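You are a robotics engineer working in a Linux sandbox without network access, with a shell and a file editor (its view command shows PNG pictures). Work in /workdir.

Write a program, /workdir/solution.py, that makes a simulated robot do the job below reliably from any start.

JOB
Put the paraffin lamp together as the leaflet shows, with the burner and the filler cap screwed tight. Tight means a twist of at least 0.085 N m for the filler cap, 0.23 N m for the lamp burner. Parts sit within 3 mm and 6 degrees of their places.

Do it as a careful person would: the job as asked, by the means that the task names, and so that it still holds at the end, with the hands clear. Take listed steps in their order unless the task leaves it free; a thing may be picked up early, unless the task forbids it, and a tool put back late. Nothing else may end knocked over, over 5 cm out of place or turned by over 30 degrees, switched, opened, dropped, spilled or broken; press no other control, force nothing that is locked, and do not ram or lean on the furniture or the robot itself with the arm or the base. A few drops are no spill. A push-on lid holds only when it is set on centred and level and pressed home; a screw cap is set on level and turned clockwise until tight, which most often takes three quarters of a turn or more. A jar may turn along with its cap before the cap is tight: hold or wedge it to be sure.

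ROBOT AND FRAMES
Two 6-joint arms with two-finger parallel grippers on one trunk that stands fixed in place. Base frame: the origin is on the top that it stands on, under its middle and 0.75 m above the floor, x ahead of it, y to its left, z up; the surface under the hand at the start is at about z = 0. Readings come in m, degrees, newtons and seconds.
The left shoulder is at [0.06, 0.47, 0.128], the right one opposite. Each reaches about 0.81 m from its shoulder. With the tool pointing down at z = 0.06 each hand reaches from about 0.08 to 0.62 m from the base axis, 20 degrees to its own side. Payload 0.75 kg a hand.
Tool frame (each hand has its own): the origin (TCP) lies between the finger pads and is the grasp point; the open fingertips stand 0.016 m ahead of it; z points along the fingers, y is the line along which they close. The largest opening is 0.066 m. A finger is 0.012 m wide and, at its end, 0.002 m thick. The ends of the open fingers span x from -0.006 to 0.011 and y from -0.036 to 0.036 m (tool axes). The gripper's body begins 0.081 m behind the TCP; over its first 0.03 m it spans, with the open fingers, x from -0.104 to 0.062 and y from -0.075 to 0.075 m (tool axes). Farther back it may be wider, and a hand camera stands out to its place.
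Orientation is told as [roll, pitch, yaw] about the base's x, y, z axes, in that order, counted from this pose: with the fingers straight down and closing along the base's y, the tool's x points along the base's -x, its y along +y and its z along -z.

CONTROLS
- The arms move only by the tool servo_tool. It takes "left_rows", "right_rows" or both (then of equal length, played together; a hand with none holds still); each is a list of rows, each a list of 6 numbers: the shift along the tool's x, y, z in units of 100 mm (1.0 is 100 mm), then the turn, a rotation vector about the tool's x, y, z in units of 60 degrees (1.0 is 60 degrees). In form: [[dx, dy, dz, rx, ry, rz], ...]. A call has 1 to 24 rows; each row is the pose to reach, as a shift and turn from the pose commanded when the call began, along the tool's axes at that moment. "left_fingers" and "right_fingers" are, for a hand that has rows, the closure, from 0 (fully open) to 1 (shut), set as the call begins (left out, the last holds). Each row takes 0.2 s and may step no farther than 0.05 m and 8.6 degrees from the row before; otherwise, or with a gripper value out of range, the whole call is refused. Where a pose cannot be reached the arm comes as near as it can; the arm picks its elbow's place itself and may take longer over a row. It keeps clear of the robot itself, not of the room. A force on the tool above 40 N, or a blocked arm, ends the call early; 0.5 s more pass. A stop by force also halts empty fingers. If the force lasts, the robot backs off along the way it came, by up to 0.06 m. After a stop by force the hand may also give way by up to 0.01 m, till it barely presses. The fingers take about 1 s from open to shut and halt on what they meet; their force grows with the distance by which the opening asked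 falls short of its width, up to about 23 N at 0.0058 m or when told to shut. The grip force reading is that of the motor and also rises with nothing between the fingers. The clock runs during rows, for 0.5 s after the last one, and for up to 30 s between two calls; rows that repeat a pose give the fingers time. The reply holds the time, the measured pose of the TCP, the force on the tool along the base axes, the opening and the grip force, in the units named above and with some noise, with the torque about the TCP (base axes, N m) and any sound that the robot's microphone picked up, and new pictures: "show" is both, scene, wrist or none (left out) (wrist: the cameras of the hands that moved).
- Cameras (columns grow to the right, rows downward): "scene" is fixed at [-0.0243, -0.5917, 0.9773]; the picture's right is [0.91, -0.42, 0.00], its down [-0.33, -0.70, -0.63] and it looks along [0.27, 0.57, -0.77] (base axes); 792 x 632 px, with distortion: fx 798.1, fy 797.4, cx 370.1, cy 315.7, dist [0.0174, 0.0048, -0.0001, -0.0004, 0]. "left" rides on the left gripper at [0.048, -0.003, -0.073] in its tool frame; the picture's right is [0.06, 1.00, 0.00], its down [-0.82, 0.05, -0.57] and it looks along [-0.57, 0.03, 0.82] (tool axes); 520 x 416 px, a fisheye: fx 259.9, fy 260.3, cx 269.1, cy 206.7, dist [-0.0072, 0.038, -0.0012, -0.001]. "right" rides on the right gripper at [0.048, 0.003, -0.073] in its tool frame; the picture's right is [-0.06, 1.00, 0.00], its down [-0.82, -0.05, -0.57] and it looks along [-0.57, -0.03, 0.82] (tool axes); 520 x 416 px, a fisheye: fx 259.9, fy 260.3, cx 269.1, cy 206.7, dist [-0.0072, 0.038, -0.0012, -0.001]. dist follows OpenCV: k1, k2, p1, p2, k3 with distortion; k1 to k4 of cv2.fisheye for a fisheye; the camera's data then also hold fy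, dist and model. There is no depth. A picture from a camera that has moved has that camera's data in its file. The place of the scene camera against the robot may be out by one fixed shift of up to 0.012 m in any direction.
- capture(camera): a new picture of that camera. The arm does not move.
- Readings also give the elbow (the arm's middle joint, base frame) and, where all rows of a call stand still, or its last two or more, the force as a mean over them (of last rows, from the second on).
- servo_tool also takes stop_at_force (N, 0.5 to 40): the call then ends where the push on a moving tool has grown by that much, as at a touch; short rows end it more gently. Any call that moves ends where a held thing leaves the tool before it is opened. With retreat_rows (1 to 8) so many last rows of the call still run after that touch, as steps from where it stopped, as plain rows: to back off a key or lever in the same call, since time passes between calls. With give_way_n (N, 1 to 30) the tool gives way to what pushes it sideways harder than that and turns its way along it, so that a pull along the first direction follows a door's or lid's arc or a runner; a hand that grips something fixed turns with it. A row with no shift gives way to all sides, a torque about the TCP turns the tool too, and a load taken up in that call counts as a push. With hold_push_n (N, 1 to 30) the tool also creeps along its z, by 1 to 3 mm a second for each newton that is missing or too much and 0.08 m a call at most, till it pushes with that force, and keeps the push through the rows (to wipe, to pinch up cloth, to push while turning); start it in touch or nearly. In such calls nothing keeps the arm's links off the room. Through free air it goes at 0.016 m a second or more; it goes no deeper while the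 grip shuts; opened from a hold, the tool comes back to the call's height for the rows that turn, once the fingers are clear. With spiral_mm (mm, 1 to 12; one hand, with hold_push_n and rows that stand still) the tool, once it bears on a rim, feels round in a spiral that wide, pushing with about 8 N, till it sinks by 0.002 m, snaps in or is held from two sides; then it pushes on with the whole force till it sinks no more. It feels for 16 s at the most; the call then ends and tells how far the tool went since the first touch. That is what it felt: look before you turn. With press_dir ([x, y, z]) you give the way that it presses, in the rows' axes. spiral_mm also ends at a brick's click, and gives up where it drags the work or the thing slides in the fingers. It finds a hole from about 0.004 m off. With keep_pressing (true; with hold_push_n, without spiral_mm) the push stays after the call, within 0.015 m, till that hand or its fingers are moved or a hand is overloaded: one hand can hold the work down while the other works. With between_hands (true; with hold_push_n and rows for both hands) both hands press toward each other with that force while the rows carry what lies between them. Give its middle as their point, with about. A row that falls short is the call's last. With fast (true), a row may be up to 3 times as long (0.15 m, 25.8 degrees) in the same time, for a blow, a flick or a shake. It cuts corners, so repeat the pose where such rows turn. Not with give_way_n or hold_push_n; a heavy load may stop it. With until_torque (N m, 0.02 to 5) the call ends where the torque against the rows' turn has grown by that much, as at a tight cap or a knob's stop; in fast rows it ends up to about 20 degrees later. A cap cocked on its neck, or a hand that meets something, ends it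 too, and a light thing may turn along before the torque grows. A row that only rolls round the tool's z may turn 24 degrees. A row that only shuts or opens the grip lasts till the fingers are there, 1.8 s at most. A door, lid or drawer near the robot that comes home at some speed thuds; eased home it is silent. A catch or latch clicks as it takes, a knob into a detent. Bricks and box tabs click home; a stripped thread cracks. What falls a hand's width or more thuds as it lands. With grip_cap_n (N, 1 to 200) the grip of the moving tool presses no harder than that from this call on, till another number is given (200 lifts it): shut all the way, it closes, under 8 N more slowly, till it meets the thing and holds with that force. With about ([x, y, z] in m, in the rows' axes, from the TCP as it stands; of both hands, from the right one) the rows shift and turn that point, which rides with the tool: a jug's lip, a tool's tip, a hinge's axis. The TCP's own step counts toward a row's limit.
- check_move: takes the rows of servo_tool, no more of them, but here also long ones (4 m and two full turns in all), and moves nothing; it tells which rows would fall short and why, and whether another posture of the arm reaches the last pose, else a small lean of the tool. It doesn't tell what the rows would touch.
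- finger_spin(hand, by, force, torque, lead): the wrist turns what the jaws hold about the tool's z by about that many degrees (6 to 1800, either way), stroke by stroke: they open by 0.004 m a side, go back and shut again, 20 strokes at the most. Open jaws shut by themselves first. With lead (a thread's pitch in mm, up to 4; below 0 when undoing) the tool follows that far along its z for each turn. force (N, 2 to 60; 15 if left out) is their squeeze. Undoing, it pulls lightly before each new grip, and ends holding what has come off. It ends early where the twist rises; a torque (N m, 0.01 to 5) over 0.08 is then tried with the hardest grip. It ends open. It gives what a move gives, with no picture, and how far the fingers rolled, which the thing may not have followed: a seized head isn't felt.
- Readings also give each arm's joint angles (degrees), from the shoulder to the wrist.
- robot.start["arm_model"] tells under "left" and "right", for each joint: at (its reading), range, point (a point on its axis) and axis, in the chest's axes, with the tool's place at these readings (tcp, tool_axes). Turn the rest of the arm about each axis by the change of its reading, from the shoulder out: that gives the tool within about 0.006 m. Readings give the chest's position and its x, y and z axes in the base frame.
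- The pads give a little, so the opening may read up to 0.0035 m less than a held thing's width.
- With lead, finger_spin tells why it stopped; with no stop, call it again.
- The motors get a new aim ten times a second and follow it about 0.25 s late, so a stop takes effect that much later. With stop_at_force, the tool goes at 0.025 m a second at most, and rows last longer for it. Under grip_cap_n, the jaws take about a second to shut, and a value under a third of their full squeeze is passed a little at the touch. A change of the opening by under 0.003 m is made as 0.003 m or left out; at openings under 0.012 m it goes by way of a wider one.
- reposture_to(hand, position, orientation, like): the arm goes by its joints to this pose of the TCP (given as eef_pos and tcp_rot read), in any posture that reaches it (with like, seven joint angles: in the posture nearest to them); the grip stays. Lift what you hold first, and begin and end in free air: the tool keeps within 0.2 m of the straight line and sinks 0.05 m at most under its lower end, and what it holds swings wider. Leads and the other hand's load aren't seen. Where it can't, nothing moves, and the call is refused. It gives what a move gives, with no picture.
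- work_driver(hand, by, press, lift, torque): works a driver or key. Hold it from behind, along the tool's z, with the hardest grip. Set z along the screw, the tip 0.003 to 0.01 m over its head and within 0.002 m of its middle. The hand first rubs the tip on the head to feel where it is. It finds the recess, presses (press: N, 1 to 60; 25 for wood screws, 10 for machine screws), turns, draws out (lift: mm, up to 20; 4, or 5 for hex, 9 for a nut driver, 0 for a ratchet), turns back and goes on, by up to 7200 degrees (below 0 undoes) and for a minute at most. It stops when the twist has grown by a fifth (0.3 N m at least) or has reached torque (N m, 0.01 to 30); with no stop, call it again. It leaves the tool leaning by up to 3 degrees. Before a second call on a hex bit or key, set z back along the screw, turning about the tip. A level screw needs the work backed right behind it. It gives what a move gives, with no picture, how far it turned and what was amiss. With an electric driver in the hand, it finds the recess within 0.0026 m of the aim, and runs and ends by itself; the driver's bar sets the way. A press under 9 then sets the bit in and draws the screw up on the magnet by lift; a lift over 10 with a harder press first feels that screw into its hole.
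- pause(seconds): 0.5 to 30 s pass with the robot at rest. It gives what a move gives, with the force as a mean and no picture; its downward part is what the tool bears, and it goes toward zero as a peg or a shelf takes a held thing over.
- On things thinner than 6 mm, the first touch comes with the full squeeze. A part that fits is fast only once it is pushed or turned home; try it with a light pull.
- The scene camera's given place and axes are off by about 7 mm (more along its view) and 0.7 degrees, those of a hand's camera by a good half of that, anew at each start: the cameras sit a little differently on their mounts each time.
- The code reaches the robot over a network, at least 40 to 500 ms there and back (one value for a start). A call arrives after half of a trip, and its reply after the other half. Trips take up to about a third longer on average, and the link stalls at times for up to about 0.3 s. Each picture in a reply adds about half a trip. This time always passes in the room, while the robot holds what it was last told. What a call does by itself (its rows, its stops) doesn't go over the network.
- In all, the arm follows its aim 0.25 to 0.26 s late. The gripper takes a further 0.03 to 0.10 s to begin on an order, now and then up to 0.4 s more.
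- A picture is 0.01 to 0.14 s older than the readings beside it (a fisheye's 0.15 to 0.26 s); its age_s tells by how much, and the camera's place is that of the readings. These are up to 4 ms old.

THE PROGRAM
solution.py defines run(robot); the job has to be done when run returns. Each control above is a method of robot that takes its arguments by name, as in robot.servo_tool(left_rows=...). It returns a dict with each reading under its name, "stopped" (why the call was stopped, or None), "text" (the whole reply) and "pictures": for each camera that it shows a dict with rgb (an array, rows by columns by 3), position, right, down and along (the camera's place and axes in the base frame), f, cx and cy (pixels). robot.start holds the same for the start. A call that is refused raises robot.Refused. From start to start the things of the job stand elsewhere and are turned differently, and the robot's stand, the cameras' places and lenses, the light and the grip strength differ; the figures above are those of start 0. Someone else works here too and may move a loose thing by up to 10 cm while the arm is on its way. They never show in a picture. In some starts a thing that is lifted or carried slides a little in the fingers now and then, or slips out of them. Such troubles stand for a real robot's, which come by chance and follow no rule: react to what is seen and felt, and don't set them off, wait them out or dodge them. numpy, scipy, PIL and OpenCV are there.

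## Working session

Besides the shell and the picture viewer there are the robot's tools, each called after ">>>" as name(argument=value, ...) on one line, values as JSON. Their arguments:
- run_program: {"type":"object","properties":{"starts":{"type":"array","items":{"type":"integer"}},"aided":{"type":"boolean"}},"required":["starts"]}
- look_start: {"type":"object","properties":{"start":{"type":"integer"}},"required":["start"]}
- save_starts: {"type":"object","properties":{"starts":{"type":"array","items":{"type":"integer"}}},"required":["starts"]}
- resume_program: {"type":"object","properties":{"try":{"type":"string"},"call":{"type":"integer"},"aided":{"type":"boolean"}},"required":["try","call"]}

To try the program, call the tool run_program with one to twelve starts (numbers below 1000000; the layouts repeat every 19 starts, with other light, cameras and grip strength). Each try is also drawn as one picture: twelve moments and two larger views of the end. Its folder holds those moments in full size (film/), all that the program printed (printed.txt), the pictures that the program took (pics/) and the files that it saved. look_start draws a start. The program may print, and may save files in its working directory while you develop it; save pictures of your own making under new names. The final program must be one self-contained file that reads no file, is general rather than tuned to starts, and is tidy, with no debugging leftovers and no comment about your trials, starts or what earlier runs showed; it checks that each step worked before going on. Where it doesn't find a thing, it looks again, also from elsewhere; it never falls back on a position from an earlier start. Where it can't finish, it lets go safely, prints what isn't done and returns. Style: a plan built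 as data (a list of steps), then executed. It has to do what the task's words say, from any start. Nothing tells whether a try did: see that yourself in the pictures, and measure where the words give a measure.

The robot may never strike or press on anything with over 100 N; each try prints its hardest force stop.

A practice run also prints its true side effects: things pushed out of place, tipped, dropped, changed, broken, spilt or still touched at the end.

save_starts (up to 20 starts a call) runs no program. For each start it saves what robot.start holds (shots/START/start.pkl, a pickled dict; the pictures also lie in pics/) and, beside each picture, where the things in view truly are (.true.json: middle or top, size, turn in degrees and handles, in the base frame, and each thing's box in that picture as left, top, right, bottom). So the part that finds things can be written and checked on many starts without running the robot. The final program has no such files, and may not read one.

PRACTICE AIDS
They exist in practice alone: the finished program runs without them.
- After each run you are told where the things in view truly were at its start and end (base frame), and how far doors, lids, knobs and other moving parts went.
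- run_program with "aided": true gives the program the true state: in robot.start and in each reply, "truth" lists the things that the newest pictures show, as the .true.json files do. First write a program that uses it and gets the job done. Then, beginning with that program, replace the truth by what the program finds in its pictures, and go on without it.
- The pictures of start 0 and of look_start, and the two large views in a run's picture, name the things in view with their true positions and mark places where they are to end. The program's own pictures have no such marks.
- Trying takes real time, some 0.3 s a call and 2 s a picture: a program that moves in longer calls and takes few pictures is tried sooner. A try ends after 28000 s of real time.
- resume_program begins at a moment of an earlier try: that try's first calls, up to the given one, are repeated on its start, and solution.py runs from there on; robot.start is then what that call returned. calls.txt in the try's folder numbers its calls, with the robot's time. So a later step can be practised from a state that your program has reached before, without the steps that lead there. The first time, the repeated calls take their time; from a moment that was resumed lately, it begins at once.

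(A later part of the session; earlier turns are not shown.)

```bash
cd /workdir && cat src/40_view.py src/45_belief.py
```

```text
# ---------------------------------------------------------------- bodies and pictures

class Body:
    """Some solids; the state is their pose on a parent: an arm, another body, or the room (None)."""

    def __init__(self, name, solids, state=None, parent=None):
        self.name, self.solids, self.state, self.parent = name, solids, state, parent
        self.round = all(isinstance(solid, Lathe) for solid in solids[:1])

    @property
    def points(self):
        return np.vstack([cloud(solid) for solid in self.solids])

    @property
    def probes(self):
        """A few points of the surface, and their tints."""
        tints = np.concatenate([[solid.tint] * len(cloud(solid)) for solid in self.solids])
        some = np.random.default_rng(0).choice(len(tints), 90)
        return self.points[some], tints[some]

    @property
    def middle(self):
        return EZ * self.points[:, 2].max() / 2

    def at(self, pose):
        return Body(self.name, self.solids, pose)

    def nudge(self, step):
        self.state = self.state and self.state.nudged(step)

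    @property
    def pose(self):
        return self.parent.pose * self.state if self.parent else self.state

    def motion(self):
        """The pose, and how it shifts and turns with each state on which it depends."""
        outer, links = self.parent.motion() if self.parent else (Pose(), {})
        pose = outer * self.state
        links = {item: carried(J, pose.p - outer.p) for item, J in links.items()}
        return pose, {**links, self: np.kron(np.eye(2), outer.R)}


def placed(bodies):
    return [(solid, pose) for body in bodies for pose in [body.pose] for solid in body.solids]


@cache
def cloud(solid):
    return solid.surface(np.clip(solid.size / 9, 4 * MM, 14 * MM))


def gaps(X, solids):
    """How far each point is from the nearest of some placed solids."""
    return np.min([np.ones(len(X))] + [solid.distance(pose.local(X)) for solid, pose in solids], 0)


def camera_pose(picture):
    u, _, v = np.linalg.svd(np.array([picture["right"], picture["down"], picture["along"]]).T)
    return Pose(picture["position"], u @ v)


def sample(image, uv):
    """Bilinear values of an image at pixels (rows, columns, 2)."""
    return cv2.remap(image, uv.astype(np.float32), None, cv2.INTER_LINEAR, borderMode=cv2.BORDER_REPLICATE)


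def blur(image, width):
    return cv2.GaussianBlur(image, (0, 0), width)


class View:
    """A picture with its lens, its camera, and the robot's solids that screen parts of it."""

    TONES = np.float32([[0.25, 0.25, 0.25], [-1, 1, 0], [0, -0.7, 0.7]])
    TURNS = 8

    def __init__(self, picture, camera):
        self.camera, self.riders = camera, []
        self.f = np.array([picture["f"], picture.get("fy", picture["f"])])
        self.c = np.array([picture["cx"], picture["cy"]])
        self.k = np.r_[picture.get("dist", []), np.zeros(5)]
        self.fisheye = picture.get("model") == "fisheye"
        self.rgb = blur(np.float32(picture["rgb"]), 0.8) + 12
        self.size = np.array(self.rgb.shape[1::-1])
        self.gx, self.gy = (cv2.Sobel(self.rgb, -1, x, 1 - x, scale=1 / 8) for x in (1, 0))
        self.fields = {}

    def screen(self, solids):
        back = self.camera.pose.inv()
        self.riders = [(solid, back * pose) for solid, pose in solids]

    @property
    def screens(self):
        camera = self.camera.pose
        return [(solid, camera * pose) for solid, pose in self.riders]

    def freeze(self):
        self.camera = Body("camera", [], self.camera.pose)

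    def pixels(self, Y):
        """Where points given in the camera's axes appear."""
        k = self.k
        if self.fisheye:
            r = np.hypot(Y[..., 0], Y[..., 1]) + 1e-12
            t = np.minimum(np.arctan2(r, Y[..., 2]), 1.6)
            u = t * t
            gain = t * (1 + u * (k[0] + u * (k[1] + u * (k[2] + u * k[3])))) / r
            return Y[..., :2] * gain[..., None] * self.f + self.c
        x, y = (Y[..., i] / np.maximum(Y[..., 2], 1e-3) for i in (0, 1))
        u = np.minimum(x * x + y * y, 2)
        gain = 1 + u * (k[0] + u * (k[1] + u * k[4]))
        return np.stack([x * gain + 2 * k[2] * x * y + k[3] * (u + 2 * x * x),
                         y * gain + k[2] * (u + 2 * y * y) + 2 * k[3] * x * y], -1) * self.f + self.c

    def project(self, X):
        return self.pixels(self.camera.pose.local(X))

    def rays(self, uv):
        d, k = (np.asarray(uv, float) - self.c) / self.f, self.k
        r = norm(d) + 1e-12
        t = np.linspace(0, 1.5, 400)
        if self.fisheye:
            t = np.interp(r, t * np.polyval([k[3], k[2], k[1], k[0], 1], t * t), t)
        else:
            t = np.arctan(np.interp(r, t * np.polyval([k[4], k[1], k[0], 1], t * t), t))
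        return np.concatenate([d * (np.sin(t) / r)[..., None], np.cos(t)[..., None]], -1) @ self.camera.pose.R.T

    def covers(self, uv, rim=3):
        inside = np.all((uv > rim) & (uv < self.size - 1 - rim), -1)
        return inside & (norm((uv - self.c) / self.f) < 1.08)

    def index(self, X):
        """The numbers of the pixels on which these points appear; 0 outside the picture."""
        uv = self.project(X)
        return np.int32((np.rint(uv) @ [1, self.size[0]]) * self.covers(uv))

    def depth(self, rays, solids):
        """How far each ray from the camera goes before it meets one of these placed solids."""
        eye, far = self.camera.pose.p, np.full(len(rays), np.inf)
        for solid, pose in solids:
            to = pose(solid.middle) - eye
            near = np.flatnonzero(rays @ to > np.sqrt(max(to @ to - (solid.size + 3 * MM) ** 2, 0)) - 0.05 * solid.size)
            if len(near):
                far[near] = np.minimum(far[near], solid.hit(pose.local(eye), rays[near] @ pose.R))
        return far

    def mask(self, solids):
        """The pixels that these placed solids cover."""
        uv = grid((1, 1), 3, (self.size + 2) // 3)
        hit = np.isfinite(self.depth(self.rays(uv).reshape(-1, 3), solids)).reshape(uv.shape[:2]).T
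        return hit.repeat(3, 0).repeat(3, 1)[:self.size[1], :self.size[0]]

    def sees(self, X, solids):
        """Which points are in the picture and hidden neither by the robot nor by these solids."""
        seen = self.covers(self.project(X))
        to = X[seen] - self.camera.pose.p
        seen[seen] = self.depth(unit(to), self.screens + solids) > norm(to) - 1.5 * MM
        return seen

    def field(self, green, level):
        """For each pixel and direction of a normal, how much edge lies within about 2 ** level pixels."""
        if (green, level) not in self.fields:
            if level:
                wide = cv2.dilate(self.field(green, level - 1), np.ones((3, 3)))
                self.fields[green, level] = cv2.pyrDown(wide)
            else:
                self.fields[green, level] = np.dstack([self.ridges(green, turn * np.pi / self.TURNS)
                                                       for turn in range(self.TURNS * (1 + green))])
        return self.fields[green, level]

    def ridges(self, green, turn):
        if "tones" not in self.fields:
            self.fields["tones"] = [cv2.transform(g / blur(self.rgb, 2), self.TONES) for g in (self.gx, self.gy)]
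        (gx, gy), c, s = self.fields["tones"], float(np.cos(turn)), float(np.sin(turn))
        across, along = contrast(gx * c + gy * s, green), contrast(gy * c - gx * s, False)
        edge = np.maximum(across - along * (0.3 if green else 0.8), 0)
        edge = np.maximum(edge - blur(edge, 3) - 0.002, 0)
        return np.uint8(255 * edge / (edge + 0.015))


def contrast(change, green):
    """The size of a change of tones; for a green thing, only that of leaving green."""
    return np.maximum(-change[..., 1], 0) if green else np.sqrt(np.einsum("...i,...i", change, change))


class Outline:
    """The edges of a body that one view can see."""

    def __init__(self, view, body, others, gap=3.0):
        self.view, self.body = view, body
        self.green = body.solids[0].tint == "green"
        self.faint = 0.004 if body.solids[0].tint == "glass" else 0.01
        pose = body.pose
        eye = pose.local(view.camera.pose.p)
        self.scale = view.f[0] / max(norm(eye - body.solids[0].middle), 0.05)
        self.gap = max(gap, body.solids[0].size * self.scale / 70)
        X, T = (np.vstack(a) for a in zip(*(solid.edges(eye, self.gap / self.scale) for solid in body.solids)))
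        shortening = norm(np.cross(T, unit(X - eye)))
        kept = np.diff(np.floor(np.cumsum(shortening)), prepend=0) > 0
        kept[kept] = view.sees(pose(X[kept]), placed([body] + [other for other in others if other is not body]))
        self.X, self.T = X[kept], T[kept]

    def locate(self, belief):
        """Project the edges, and tell how their pixels move with the belief's states."""
        (pose, moves), (camera, turns) = self.body.motion(), self.view.camera.motion()
        X = pose(self.X)
        self.uv = self.view.pixels(camera.local(X))
        slope = (self.view.pixels(camera.local(X[:, None] + np.eye(3) * 1e-5)) - self.uv[:, None]) * 1e5
        self.along = unit(np.einsum("ni,nij->nj", self.T @ pose.R.T, slope))
        self.normal = self.along[:, ::-1] * [1, -1]
        slope = slope.transpose(0, 2, 1)
        shift = belief.stacked(moves) - carried(belief.stacked(turns), pose.p - camera.p)
        return np.concatenate([slope, np.cross((X - pose.p)[:, None], slope)], 2) @ shift

    def merit(self, uv, level):
        """How much edge lies under the points, for each set of their pixels."""
        field = self.view.field(self.green, level)
        turn = np.rint(np.arctan2(self.normal[:, 1], self.normal[:, 0]) * View.TURNS / np.pi).astype(int)
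        u, v = np.clip(np.rint(uv / 2 ** level), 0, np.array(field.shape[1::-1]) - 1).astype(int).T
        return field[v, u, turn[:, None] % field.shape[2]].sum(0) / 255

    def nearest(self, sigma):
        """For each point, the offset of the likeliest edge along its normal, and its weight."""
        view, steps = self.view, np.arange(-10, 10.1) / 2
        uv = self.uv[:, None] + self.normal[:, None] * steps[:, None]
        level = sample(view.rgb, uv).mean(1, keepdims=True)
        gx, gy = (sample(g, uv) / level @ View.TONES.T for g in (view.gx, view.gy))
        across, along = (contrast(gx * d[:, :1, None] + gy * d[:, 1:, None], green)
                         for d, green in ((self.normal, self.green), (self.along, False)))
        a, b, c = across[:, :-2], across[:, 1:-1], across[:, 2:]
        clear = np.clip(b - along[:, 1:-1] * (0.4 if self.green else 1.2) - self.faint / 2, 0, None)
        merit = ((b >= a) & (b > c)) * np.sqrt(clear) * np.exp(-(steps[1:-1] / sigma) ** 2 / 4.5)
        at = np.arange(len(b)), merit.argmax(1)
        offset = steps[1:-1][at[1]] + 0.25 * (a - c)[at] / np.minimum((a - 2 * b + c)[at], -1e-9)
        return offset, (merit[at] > 0) * np.minimum(clear[at] / (3 * self.faint), 1) / (1 + (offset / sigma) ** 2) ** 2


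# ---------------------------------------------------------------- estimating poses

def spread(shift, turn, about=(0, 0, 0)):
    """Covariance of a pose that may shift (mm) and turn (degrees) about a point (from its origin)."""
    root = carried(np.diag(np.r_[np.ones(3) * shift * MM, np.ones(3) * turn * DEG]), -np.array(about, float))
    return root @ root.T


class Belief:
    """The joint uncertainty of some states, kept up to date with pictures (an iterated Kalman filter)."""

    def __init__(self):
        self.slots, self.P = {}, np.zeros((0, 0))
        self.random = np.random.default_rng(0)

    def reset(self, item, covariance):
        if item not in self.slots:
            self.slots[item] = slice(len(self.P), len(self.P) + len(covariance))
            self.P = np.pad(self.P, (0, len(covariance)))
        slot = self.slots[item]
        self.P[slot], self.P[:, slot] = 0, 0
        self.P[slot, slot] = covariance

    def loosen(self, item, covariance):
        self.P[self.slots[item], self.slots[item]] += covariance

    def doubt(self, arm, times):
        """Allow for so many times the usual errors that hold only near one posture."""
        at = np.r_[self.slots[arm]][arm.PASSING]
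        self.P[at, at] += (times * arm.SPREAD[arm.PASSING]) ** 2

    def fade(self, arm, keep):
        """Forget a share of the errors that hold only near one posture."""
        at = np.r_[self.slots[arm]][arm.PASSING]
        self.P[at] *= keep
        self.P[:, at] *= keep
        self.P[at, at] += (1 - keep ** 2) * arm.SPREAD[arm.PASSING] ** 2
        arm.state[arm.PASSING] *= keep

    def stacked(self, links):
        J = np.zeros((6, len(self.P)))
        for item, block in links.items():
            if item in self.slots:
                J[:, self.slots[item]] = block
        return J

    def move(self, step):
        for item, slot in self.slots.items():
            item.nudge(step[slot])

    def search(self, outlines, root):
        """The likeliest of the states within the uncertainty, by particles that move to ever sharper edges."""
        flows = [outline.locate(self) @ root for outline in outlines]
        normal = np.vstack([np.einsum("ni,nij->nj", o.normal, flow) for o, flow in zip(outlines, flows)])
        _, size, ways = np.linalg.svd(normal / np.sqrt(len(normal)), full_matrices=False)
        size, ways = size[size > 0.5], ways[size > 0.5]
        if not len(size):
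            return np.zeros(len(root))
        flows = [flow @ ways.T for flow in flows]
        z, top = self.random.normal(0, 1.3, (500, len(size))), int(np.clip(np.log2(size[0] / 2.5), 0, 3))
        z[0] = 0
        for level in np.repeat(np.arange(top, -1, -1), 4):
            merit = sum(o.merit(o.uv + (flow @ z.T).transpose(2, 0, 1), level) for o, flow in zip(outlines, flows))
            best = z[np.argsort(np.square(z).sum(1) / 2 - 120 * merit / len(normal))[:24]]
            jump = np.minimum(0.8, 1.5 * 2 ** level / size) * self.random.uniform(0.1, 1, (240, 1))
            z = np.vstack([best, np.repeat(best, 10, 0) + jump * self.random.normal(size=jump.shape)])
        return best[0] @ ways

    def fit(self, views, body, others=(), least=0.3):
        """Move the states till the body's edges lie on those of the pictures.

        Returns the share of its edges that were found, or None if too few are in sight; under the
        share `least`, nothing changes. `length` is then how many pixels of edge were looked for.
        """
        def outlines(gap):
            found = [Outline(view, body, others, gap) for view in views]
            return [outline for outline in found if len(outline.X) * outline.gap > 25]

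        before = {item: item.state for item in self.slots}
        root = np.linalg.cholesky(self.P + 1e-13 * np.eye(len(self.P)))
        lines, support = outlines(4.0), None
        if lines:
            z = self.search(lines, root)
            self.move(root @ z)
            lines = outlines(2.5)
        for sigma in (2.5, 1.8, 1.3, 1.0, 0.9, 0.9) if lines else ():
            H, pull, found = np.eye(len(z)), -z, []
            for line in lines:
                flow = line.locate(self)
                A = np.einsum("ni,nij->nj", line.normal, flow) @ root
                offset, weight = line.nearest(sigma)
                found.append(weight.sum() * line.gap)
                weight = weight * min(line.gap / 12, 25 / (weight.sum() + 1)) / (0.4 ** 2 + (0.2 * MM * line.scale) ** 2)
                H, pull = H + A.T @ (A * weight[:, None]), pull + A.T @ (weight * offset)
            step = np.linalg.solve(H, pull)
            self.move(root @ step)
            self.length = sum(len(line.X) * line.gap for line in lines)
            z, support = z + step, sum(found) / self.length
        if support is not None and support >= least:
            self.P = root @ np.linalg.solve(H, root.T)
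        else:
            for item, state in before.items():
                item.state = state
        return support
```

```bash
cd /workdir && cat src/50_find.py src/55_parts.py src/60_arm.py
```

```text
# ---------------------------------------------------------------- finding things

def grid(corner, cell, shape):
    return np.stack(np.meshgrid(*map(np.arange, shape), indexing="ij"), -1) * cell + corner


def find_board(views):
    """The board's rough pose: where its rectangle best covers the green of the pictures."""
    X = grid((-0.1, -0.7, BOARD_TOP), 0.01, (100, 150, 1))[:, :, 0]
    green, count = 0, 1e-3
    for view in views:
        rgb, seen = sample(view.rgb, view.project(X)), view.sees(X.reshape(-1, 3), []).reshape(X.shape[:2])
        green, count = green + seen * np.clip(np.log(rgb[..., 1] / rgb[..., 0]) / 0.15 - 0.3, -1, 1), count + seen
    around, best = grid((-0.45, -0.45, BOARD_TOP / 2), 0.01, (91, 91, 1)).reshape(-1, 3), []
    for turn in np.arange(-90, 90, 3) * DEG:
        away = BOARD[0].distance(around @ rz(turn)).reshape(91, 91)
        match = cv2.filter2D(green / count, -1, np.where(away < 0, 1.0, -1.0 * (away < 0.04)), borderType=0)
        best.append((match.max(), Pose(X.reshape(-1, 3)[match.argmax()] * [1, 1, 0], rz(turn))))
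    return max(best, key=lambda found: found[0])[1]


def ground(board, X):
    """The height of what lies under these points: board or table."""
    return BOARD_TOP * (BOARD[0].distance(board.pose.local(X * [1, 1, 0] + EZ * BOARD_TOP / 2)) < 0)


def set_down(body, R, over, board):
    """The body's pose with these axes, resting with its middle over a point."""
    pose = Pose(over - R @ body.middle, R)
    X = pose(body.points)
    return pose.shifted(EZ * (ground(board, X) - X[:, 2]).max())


def resting(body, board, shift):
    """How a loose body may differ from its pose: freely along the ground, and in tilt at the board's edge."""
    pose = body.pose
    level = np.ptp(ground(board, pose(body.points))) == 0 and pose(body.points)[:, 2].min() < BOARD_TOP + 3 * MM
    tilt = np.clip(angle(pose.z, EZ * np.sign(pose.z[2] + 1e-9)) / DEG, 0.5, 2.5) if level else 2 * shift
    return spread([shift, shift, 0.5 if level else shift / 2], [tilt, tilt, 2.5 * shift], pose.R @ body.middle)


def ramp(value, low, high):
    return np.float32(np.clip((value - low) / (high - low), 0, 1))


def tint_maps(view, board):
    """How well each pixel matches each tint, judged against the colours of the board and the table."""
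    X = grid((-0.23, -0.45, BOARD_TOP / 2), 0.02, (24, 46, 1)).reshape(-1, 3)
    away, X = BOARD[0].distance(X), board.pose(X)
    seen, tones = view.sees(X, []), np.diff(np.log(view.rgb))
    zones = seen & (away < 0), seen & (away > 0.02)
    if min(zone.sum() for zone in zones) < 25:
        return None
    green, wood = (np.median(sample(tones, view.project(X[zone])[None])[0], 0) for zone in zones)
    span = max(green[0] - wood[0], 0.1)
    pale = (green[0] - tones[..., 0]) / span
    blue = tones[..., 1] - green[1] + np.clip(green[1] - wood[1], 0.1 * span, 0.7 * span) * pale
    over = view.mask(placed([board]))
    odd = np.maximum(ndi.binary_erosion(over, iterations=4) * pale, ~ndi.binary_dilation(over, iterations=4) * (1 - pale))
    grey, warm = (blue + 0.2 * odd) * ramp(blue, -0.07, -0.03) * ramp(blue, 0.25, 0.21), ramp(pale, 0.6, 0.9)
    return {"plain": ramp(np.abs(blue), 0.1, 0.04) * ramp(odd, 0.45, 0.2), "blue": ramp(blue, 0.18, 0.22),
            "white": ramp(grey, 0.05, 0.09), "dark": ramp(grey, 0.05, 0.09), "glass": ramp(grey, 0.03, 0.07),
            "brass": np.maximum(ramp(blue, -0.07, -0.11), 0.6 * warm * ramp(odd, 0.5, 0.8) * ramp(blue, 0.04, 0))}


def votes(maps, tint):
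    """For each pixel, from 1 where it shows the tint to -1 where it shows table or board."""
    return (maps[tint] - (1 - maps[tint]) * (0.2 + 0.8 * maps["plain"])).ravel()


def colours(view, maps, body, others):
    """The votes of the pixels on which the body should show."""
    X, tints = body.probes
    X = body.pose(X)
    seen, at = view.sees(X, placed({body, *others})), view.index(X)
    return np.concatenate([votes(maps, tint)[at[seen & (tints == tint)]] for tint in set(tints)])


class Clutter:
    """Whatever else lies on the table, as low columns up to the first height that a picture sees through."""

    CORNER, CELL, SHAPE = np.array([-0.06, -0.7, 0.005]), 0.01, (90, 140, 9)

    def __init__(self, heights):
        solid = np.arange(30) < heights[..., None]
        solid[0, 0, 0] = True
        self.table = (ndi.distance_transform_edt(~solid) - ndi.distance_transform_edt(solid)) * self.CELL

    def distance(self, X):
        return ndi.map_coordinates(self.table, ((X - self.CORNER) / self.CELL).T, order=1, mode="nearest")


class Evidence:
    """What some pictures tell about the space over the table."""

    CORNER, CELL, SHAPE = np.array([-0.06, -0.52, 0.0025]), 5 * MM, (164, 228, 30)
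    SURE = 3.5

    def __init__(self, views, board, known):
        self.board, self.known = board, []
        self.tints = {view: maps for view in views for maps in [tint_maps(view, board)] if maps}
        self.cells = {view: view.index(grid(self.CORNER, self.CELL, self.SHAPE)) for view in self.tints}
        self.open = {view: np.ones(view.size[::-1], bool) for view in self.tints}
        self.places = grid(self.CORNER, self.CELL, self.SHAPE[:2] + (1,)).reshape(-1, 3)
        self.on_board = ground(board, self.places).reshape(self.SHAPE[:2]) > 0
        for view in self.tints:
            self.cover(view, view.screens)
        for body in known:
            self.explain(body)

    def cover(self, view, solids):
        self.open[view] &= ~ndi.binary_dilation(view.mask(solids), iterations=3)
        self.open[view][0, 0] = False

    def explain(self, body):
        self.known.append(body)
        for view in self.tints:
            self.cover(view, placed([body]))

    def volume(self, tint):
        total, count = 0, 1.0
        for view, at in self.cells.items():
            free = self.open[view].ravel()
            total, count = total + (votes(self.tints[view], tint) * free)[at], count + free[at]
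        return np.pad((total / count).transpose(2, 0, 1), ((0, 1), (50, 50), (50, 50)))

    def clutter(self):
        X, through, blocked = grid(Clutter.CORNER, Clutter.CELL, Clutter.SHAPE), 0, 0
        for view, maps in self.tints.items():
            at, plain = view.index(X), ndi.binary_opening(maps["plain"] > 0.8, iterations=3)
            through = through + (plain & self.open[view]).ravel()[at]
            blocked = blocked + (~plain & self.open[view]).ravel()[at]
        return Clutter(ndi.grey_opening(np.cumprod(through == 0, 2).sum(2) * (blocked[..., 0] > 1), 5))

    def fills(self, body, R, volumes):
        """For each place on the ground, how well the body with these axes fills its tints and no more."""
        X, tints = body.probes
        X = (X - body.middle) @ R.T
        floor = ((body.points - body.middle) @ R[2]).min()
        outer = X[ConvexHull(X[:, :2]).vertices]
        probes = [(tint, x, 1 / len(X)) for tint, x in zip(tints, X)]
        probes += [(body.solids[0].tint, x + 12 * MM * unit(x * [1, 1, 0]), -1 / len(outer)) for x in outer]
        maps = np.zeros((2,) + self.SHAPE[:2], np.float32)
        for level in (0, 1):
            for tint, x, weight in probes:
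                i, j, k = np.rint((x + EZ * (level * BOARD_TOP - floor - self.CORNER[2])) / self.CELL).astype(int)
                maps[level] += weight * volumes[tint][np.clip(k, 0, self.SHAPE[2]),
                                                      50 + i:50 + i + self.SHAPE[0], 50 + j:50 + j + self.SHAPE[1]]
        return np.where(self.on_board, maps[1], maps[0])

    def rims(self, body, R):
        """For each place on the ground, how well a circle shows where the standing body's top rim would be."""
        X = body.points @ R.T
        radius = norm(X[X[:, 2] > X[:, 2].max() - MM, :2]).max() / (self.CELL / 2)
        ring = grid((-36, -36), 1, (73, 73)) @ [1, 1j]
        ring = np.exp(-(np.abs(ring) - radius + 0.3) ** 2 + 2j * np.angle(ring)) / (11 * radius)
        plane, maps = grid(self.CORNER * [1, 1, 0], self.CELL / 2, (2 * self.SHAPE[0], 2 * self.SHAPE[1], 1))[:, :, 0], []
        for height in np.ptp(X[:, 2]) + np.array([0, BOARD_TOP]):
            total, count = 0, 1.0
            for view in self.tints:
                uv, seen = view.project(plane + EZ * height), self.open[view].ravel()[view.index(plane + EZ * height)]
                gx, gy = np.gradient(sample(np.log(view.rgb) @ View.TONES.T, uv), axis=(0, 1))
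                edge = np.square(gx + 1j * gy).sum(-1) * seen
                edge = edge / (np.abs(edge) + 0.015 ** 2)
                circle = cv2.filter2D(edge.real, -1, ring.real) + cv2.filter2D(edge.imag, -1, ring.imag)
                total, count = total + ndi.maximum_filter(circle, 2)[::2, ::2], count + seen[::2, ::2]
            maps.append(total / np.maximum(count, 4))
        return np.where(self.on_board, maps[1], maps[0])

    def peaks(self, scores):
        at = np.flatnonzero((scores == ndi.maximum_filter(scores, 7)) & (scores > max(0.1, scores.max() / 2)))
        return at[np.argsort(-scores.flat[at])][:5]

    def by_colour(self, body):
        """Poses at which the colours suggest the body, in one of the ways that it can rest."""
        volumes = {tint: self.volume(tint) for tint in {solid.tint for solid in body.solids}}
        for tilt in body.tilts:
            step = 360 if tilt % 180 == 0 and body.round else 15
            turns = [rz(heading * DEG) @ ry(tilt * DEG) for heading in range(0, 360, step)]
            maps = np.array([self.fills(body, R, volumes) for R in turns])
            for at in self.peaks(maps.max(0)):
                R, place = turns[maps.reshape(len(turns), -1)[:, at].argmax()], self.places[at]
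                pose = set_down(body, R, place, self.board)
                yield pose
                X = pose(body.points)
                off = ground(self.board, X) == 0
                if tilt % 180:
                    yield set_down(body, rz(np.pi) @ R, place, self.board)
                elif 0.3 < off.mean() < 1:
                    outward = unit((X[off].mean(0) - X[~off].mean(0)) * [1, 1, 0])
                    yield set_down(body, exp(np.cross(EZ, outward) * 18 * DEG) @ R, place, self.board)

    def by_rim(self, body):
        for R in (ry(tilt * DEG) for tilt in body.tilts if tilt % 180 == 0 and body.round):
            for at in self.peaks(self.rims(body, R)):
                yield set_down(body, R, self.places[at], self.board)

    def test(self, body, pose, shift):
        """Fit the body from this pose; returns how sure its edges and colours make it, and where it ends."""
        trial, belief = body.at(pose), Belief()
        belief.reset(trial, resting(trial, self.board, shift))
        support = belief.fit(list(self.tints), trial, self.known, 0)
        if not support or np.mean(gaps(trial.pose(body.probes[0]), placed(self.known)) < 0) > 0.1:
            return 0, pose
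        match = np.concatenate([[0]] + [colours(view, maps, trial, self.known) for view, maps in self.tints.items()])
        return (support - 0.18) * np.sqrt(belief.length) * np.clip(match.mean() + 0.5, 0, 1), trial.state

    def find(self, body):
        """How sure the body's likeliest pose is, and that pose."""
        def ranked(trials):
            return sorted(trials, key=lambda trial: -trial[0])

        shift = np.clip(body.solids[0].size / MM / 13, 4, 15)
        trials = [self.test(body, body.pose, 3) if body.state else (0, None)]
        if trials[0][0] > 1.5 * self.SURE:
            return trials[0]
        guesses = list(self.by_colour(body))
        trials = ranked(trials + [self.test(body, pose, shift) for pose in guesses])
        if trials[0][0] < 1.5 * self.SURE:
            trials = ranked(trials + [self.test(body, pose, 2 * shift) for pose in guesses]
                            + [self.test(body, pose, 4) for pose in self.by_rim(body)])
        again = [pose for _, pose in trials[:3] if pose]
        if again and abs(again[0].z[2]) > 0.8 and 180 in body.tilts:
            again.append(again[0] * Pose(2 * body.middle, DOWN))
        if again and not body.round:
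            trials += [self.test(body, again[0] * Pose(EY * way), shift) for way in (-0.09, -0.045, 0.045, 0.09)]
        return ranked(trials + [self.test(body, pose, 3) for pose in again])[0]

    def turn(self, body):
        """Turn the body about its axis till its solids off the axis lie on their edges."""
        sides = Body("sides", [s for s in body.solids if norm(s.middle[:2]) > 0.01])
        axial = Body("rest", [s for s in body.solids if s not in sides.solids], body.pose)

        def merit(pose):
            sides.state = pose
            outlines = [Outline(view, sides, self.known + [axial]) for view in self.tints]
            return sum(o.merit(o.uv[None], 0)[0] - 0.15 * len(o.X) for o in outlines if len(o.locate(Belief())))

        if sides.solids:
            turns = np.arange(0, 360, 4) * DEG
            body.state = max((body.pose * Pose(R=rz(turn)) for turn in turns), key=merit)
            body.state = self.test(body, body.state, 1)[1]

    def assign(self, wanted):
        """Place the wanted bodies, the surest first; those that aren't found are left without a pose."""
        found = {body: self.find(body) for body in wanted}
        while found and max(sure for sure, _ in found.values()) > self.SURE:
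            body = max(found, key=lambda candidate: found[candidate][0])
            body.state, body.parent = found.pop(body)[1], None
            self.turn(body)
            self.explain(body)
            for other, (sure, pose) in found.items():
                if sure > self.SURE and self.test(other, pose, 1)[0] < 0.7 * sure:
                    found[other] = self.find(other)
        if 0 < len(found) < len(wanted):
            return self.assign(list(found))
        for body in found:
            body.state = body.parent = None


# ---------------------------------------------------------------- the parts, and how to hold them

Grip = namedtuple("Grip", "tool width cost")
PLAY = 12 * MM


@cache
def finger_points():
    """Points of the shut fingers, and the side to which each one opens."""
    points = [(side, solid.surface(6 * MM if solid.corners[:, 2].max() > 0 else 12 * MM)) for side, solid in FINGERS]
    return np.vstack([X for _, X in points]), np.concatenate([[side] * len(X) for side, X in points])


def fingers_at(opening):
    X, sides = finger_points()
    return X + np.outer(sides, EY * min(opening, WIDEST) / 2)


class Part(Body):
    """A loose thing, with the tilts (degrees) at which it can rest and the force (N) to hold it with.

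    Its pinches, the best first, tell where the pads may lie: off its axis, above its foot, and how far apart (mm).
    """

    def __init__(self, name, solids, tilts, squeeze=0, pinches=()):
        super().__init__(name, solids)
        self.tilts, self.squeeze, self.pinches = tilts, squeeze, np.array(pinches) * MM

    @cached_property
    def grips(self):
        """The tool's poses on the part at which only the pads touch it."""
        grips, solids = [], [(solid, Pose()) for solid in self.solids if isinstance(solid, Lathe)]
        for (rank, (aside, height, width)), lean in product(enumerate(self.pinches), np.arange(-180, 180, 11.25)):
            R = tool_axes(0, lean * DEG)
            tool = Pose([0, aside, height] - R @ PADS, R)
            shut = tool(fingers_at(width + 4 * MM))
            coming = np.vstack([backed(tool, way)(fingers_at(width + PLAY)) for way in np.arange(8) * 10 * MM])
            if gaps(shut, solids).min() > 0.8 * MM and gaps(coming, solids).min() > 1.5 * MM:
                grips.append(Grip(tool, width, 0.15 * rank + 0.25 * (lean / 45) ** 2))
        return grips

    def reverse(self, views, others):
        """Turn the pose end over end if the pictures ask for it; tells whether they did."""
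        return False


class Cap(Part):
    """Its outline is the same both ways up: only the hollow at its foot tells the ends apart."""

    RINGS = np.array([[rz(turn)[:, 0] * radius for turn in np.arange(24) * 15 * DEG] for radius in (6.3, 10.3)]) * MM

    def reverse(self, views, others):
        turned, ends = self.pose * Pose(2 * self.middle, DOWN), [(0.5 / MM, False)]
        for view, end in product(views, (self.pose, turned)):
            to, X = end.p - view.camera.pose.p, end(self.RINGS)
            seen = view.sees(X[1], placed(others))
            if seen.mean() > 0.7:
                inner, outer = np.log(sample(view.rgb, view.project(X)).sum(-1))
                hollow = np.median(np.abs(inner - outer)[seen]) > 0.16
                ends.append((view.f[0] * (to @ end.z) / (to @ to), hollow == (end is turned)))
        if max(ends)[1]:
            self.state = self.state * Pose(2 * self.middle, DOWN)
        return max(ends)[1]


def make_parts():
    return {part.name: part for part in (
        Cap("filler cap", CAP, (0, 90, 180), 40, [(0, 5.5, 24.4), (0, 8, 24.4)]),
        Part("wick", WICK, (0, 90, 180), 11, [(0, 40, 29.8), (0, 27, 29.8)]),
        Part("burner", BURNER, (0, 74, 108, 180), 22, [(0, 42.5, 57.6), (0, 45, 57.6), (0, 14, 50.6)]),
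        Part("flame spreader", SPREADER, (0, 90, 180), 14, [(0, 26, 24)]),
        Part("shade ring", RING, (0, 180), 200, [(65.8, 14, 10), (-65.8, 14, 10)]),
        Part("chimney", CHIMNEY, (0, 96, 180), 15, [(0, 112, 39.2), (0, 88, 39.2), (0, 44, 57.6), (0, 8, 50)]),
        Part("shade", SHADE, (0, 180), 200, [(0, 70, 59.6), (0, 72.5, 59.6)]))}


# ---------------------------------------------------------------- moving an arm

class Trouble(Exception):
    """A step did not go as planned."""


class Arm(Kinematics):
    """An arm with its readings; its moves make up for the sag and friction of the joints."""

    STIFFNESS = np.array([2.5, 4, 5.5, 1.2, 2, 0.25]) / DEG

    def __init__(self, robot, side, listener):
        self.robot, self.side, self.listener = robot, side, listener
        model = robot.start["arm_model"][side]
        signs = np.array([-1, 1, 1, -1, 1, -1.0]) if model["axis"][0][2] < 0 else np.ones(6)
        super().__init__(np.array(model["point"][1]) + np.round(robot.start["chest position"], 3), signs)
        self.take(robot.start)
        self.camera = Body("camera", [], self.reading.inv() * camera_pose(robot.start["pictures"][side]), self)
        self.mirror = np.array([1, np.sign(self.shoulder[1]), 1])
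        self.aim, self.way, self.learned = self.q, np.zeros(6), np.zeros((2, 6))
        self.held = None

    def take(self, reply):
        self.reply, self.opening = reply, reply[self.side + "_opening"]
        self.reading = Pose(reply[self.side + "_eef_pos"],
                            Rotation.from_euler("xyz", reply[self.side + "_tcp_rot"], degrees=True).as_matrix() @ DOWN)
        coarse = np.delete(reply[self.side + "_joint angles"], 2) * DEG
        fine = self.solve_read(self.reading)
        self.q = fine if fine is not None and np.abs(fine - coarse).max() < 0.4 * DEG else coarse

    def sync(self):
        """Command the pose that the arm has, so that the command is known."""
        here, read = self.q, [list(self.reply[self.side + name]) for name in ("_eef_pos", "_tcp_rot", "_joint angles")]
        with suppress(self.robot.Refused):
            self.listener(self.robot.reposture_to(hand=self.side, position=read[0], orientation=read[1], like=read[2]))
        self.aim, self.way, self.learned = here, np.zeros(6), np.zeros((2, 6))

    def send(self, aims, width=None, **options):
        """Command these joint angles, one row each."""
        if width is not None:
            options[self.side + "_fingers"] = float(np.clip(1 - width / WIDEST, 0, 1))
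        aims = np.vstack([np.linspace(a, b, int(norm(self.read(a).to(self.read(b))[3:]) / (8 * DEG)) + 2)[1:]
                          for a, b in pairwise([self.aim, *aims])])
        for part in np.array_split(aims, (len(aims) + 23) // 24):
            start = self.read(self.aim).inv()
            steps = [start * self.read(aim) for aim in part]
            rows = [np.r_[step.p * 10, log(step.R) / DEG / 60].tolist() for step in steps]
            reply = self.robot.servo_tool(**{self.side + "_rows": rows}, **options)
            self.listener(reply)
            self.aim = part[-1]
            if reply["stopped"] or "out of reach" in reply["text"]:
                self.sync()
                raise Trouble(f"the {self.side} arm stopped: {reply['stopped'] or 'out of reach'}")

    def lead(self, q, way):
        """How far the command must lie beyond q for joints that move this way."""
        load = self.gravity(q)
        sag = np.array([0, 0.15 + 0.13 * load[1], 0.4, 0, 0.6 * load[4], 0]) * DEG
        drag = np.array([0.16, 0.25 + 0.1 * abs(load[1]), 0.45, 0.12, 0.22, 0.17]) * DEG
        return way * drag - sag + self.learned[0] + way * self.learned[1]

    def follow(self, path, pace=1.0, learn=True, **options):
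        """Go through these joint readings; pace 1 is about 0.13 m/s."""
        stations = [self.q]
        for q in path:
            span = np.abs(q - stations[-1])
            size = max(span @ [0.6, 0.6, 0.45, 0.15, 0.2, 0] / (32 * MM), norm(span) / (5 * DEG))
            stations += list(np.linspace(stations[-1], q, int(size / pace) + 2)[1:])
        if pace > 0.3:
            stations[-1:] = [stations[-1] + (stations[-2] - stations[-1]) * left for left in (0.4, 0.1, 0)]
        aims, last = [], self.q
        for q in stations[1:]:
            moves = np.abs(q - last) > 0.03 * DEG
            self.way, last = np.where(moves, np.sign(q - last), self.way), np.where(moves, q, last)
            aims.append(q + self.lead(q, self.way))
        self.send(aims + aims[-1:], **options)
        if learn:
            miss = np.clip(path[-1] - self.q, -0.5 * DEG, 0.5 * DEG)
            self.learned += [0.35 * miss, 0.3 * miss * self.way]

    def glide(self, goal, pace=0.3, **options):
        """Move the tool along a straight line."""
        start = self.pose
        way = start.to(goal)
        parts = np.linspace(0, 1, int(max(norm(way[:3]) / (15 * MM), norm(way[3:]) / (4 * DEG))) + 2)[1:]
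        path = [self.solve(start.nudged(way * part), slack=3 * DEG) for part in parts]
        if any(q is None for q in path) or np.abs(np.diff([self.q] + path, axis=0)).max() > 30 * DEG:
            raise Trouble(f"the {self.side} arm can't go straight on")
        self.follow(path, pace, **options)

    def settle(self, goal, within=0.6 * MM):
        """Try again till the tool is at its goal; the height counts for less."""
        for attempt in range(7):
            if norm(self.reply[self.side + "_ft_force"]) > 27:
                raise Trouble(f"something is in the {self.side} hand's way")
            miss = self.pose.to(goal)
            if norm(miss[:2]) < within and abs(miss[2]) < 1.5 * MM and norm(miss[3:]) < 0.6 * DEG:
                return
            self.glide(goal, learn=attempt < 3)

    def solids(self, q=None):
        chain = self.true_chain(self.q if q is None else q)
        return finger_solids(chain[0], self.opening) + link_solids(*chain)

    def fingers(self):
        lines = [(FINGER_LINES + EY * self.opening / 2) * [1, side, 1] for side in (-1, 1)]
        return Body("fingers", [Lines(np.vstack(lines))], Pose(), self)

    def open(self, width):
        self.send([self.aim] * 3, width)

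    def shut(self, force):
        self.send([self.aim] * 7, 0, grip_cap_n=force)

    def press(self, force):
        """Bear straight down from where the tool rests."""
        tool, at, axes = self.chain(self.q)
        torque = np.cross(axes, tool.p - at) @ (-force * EZ)
        self.way = np.r_[np.clip(torque[:5] / 0.5, -1, 1), self.way[5]]
        aim = np.r_[(self.q + self.lead(self.q, self.way) + torque / self.STIFFNESS)[:5], self.aim[5]]
        self.send([*np.linspace(self.aim, aim, 5)[1:], aim])

    def relax(self):
        """Stop pushing, and stay."""
        self.way = np.zeros(6)
        self.send(np.linspace(self.aim, self.q + self.lead(self.q, self.way), 4)[1:])

    def roll(self, turn):
        """Turn the tool about its z; returns the twist (N m) that then holds against a clockwise turn."""
        end = self.aim + np.eye(6)[5] * self.signs[5] * turn
        self.way[5] = np.sign(end[5] - self.aim[5])
        self.send([end, end])
        return self.reply[self.side + "_moment"][2]
```

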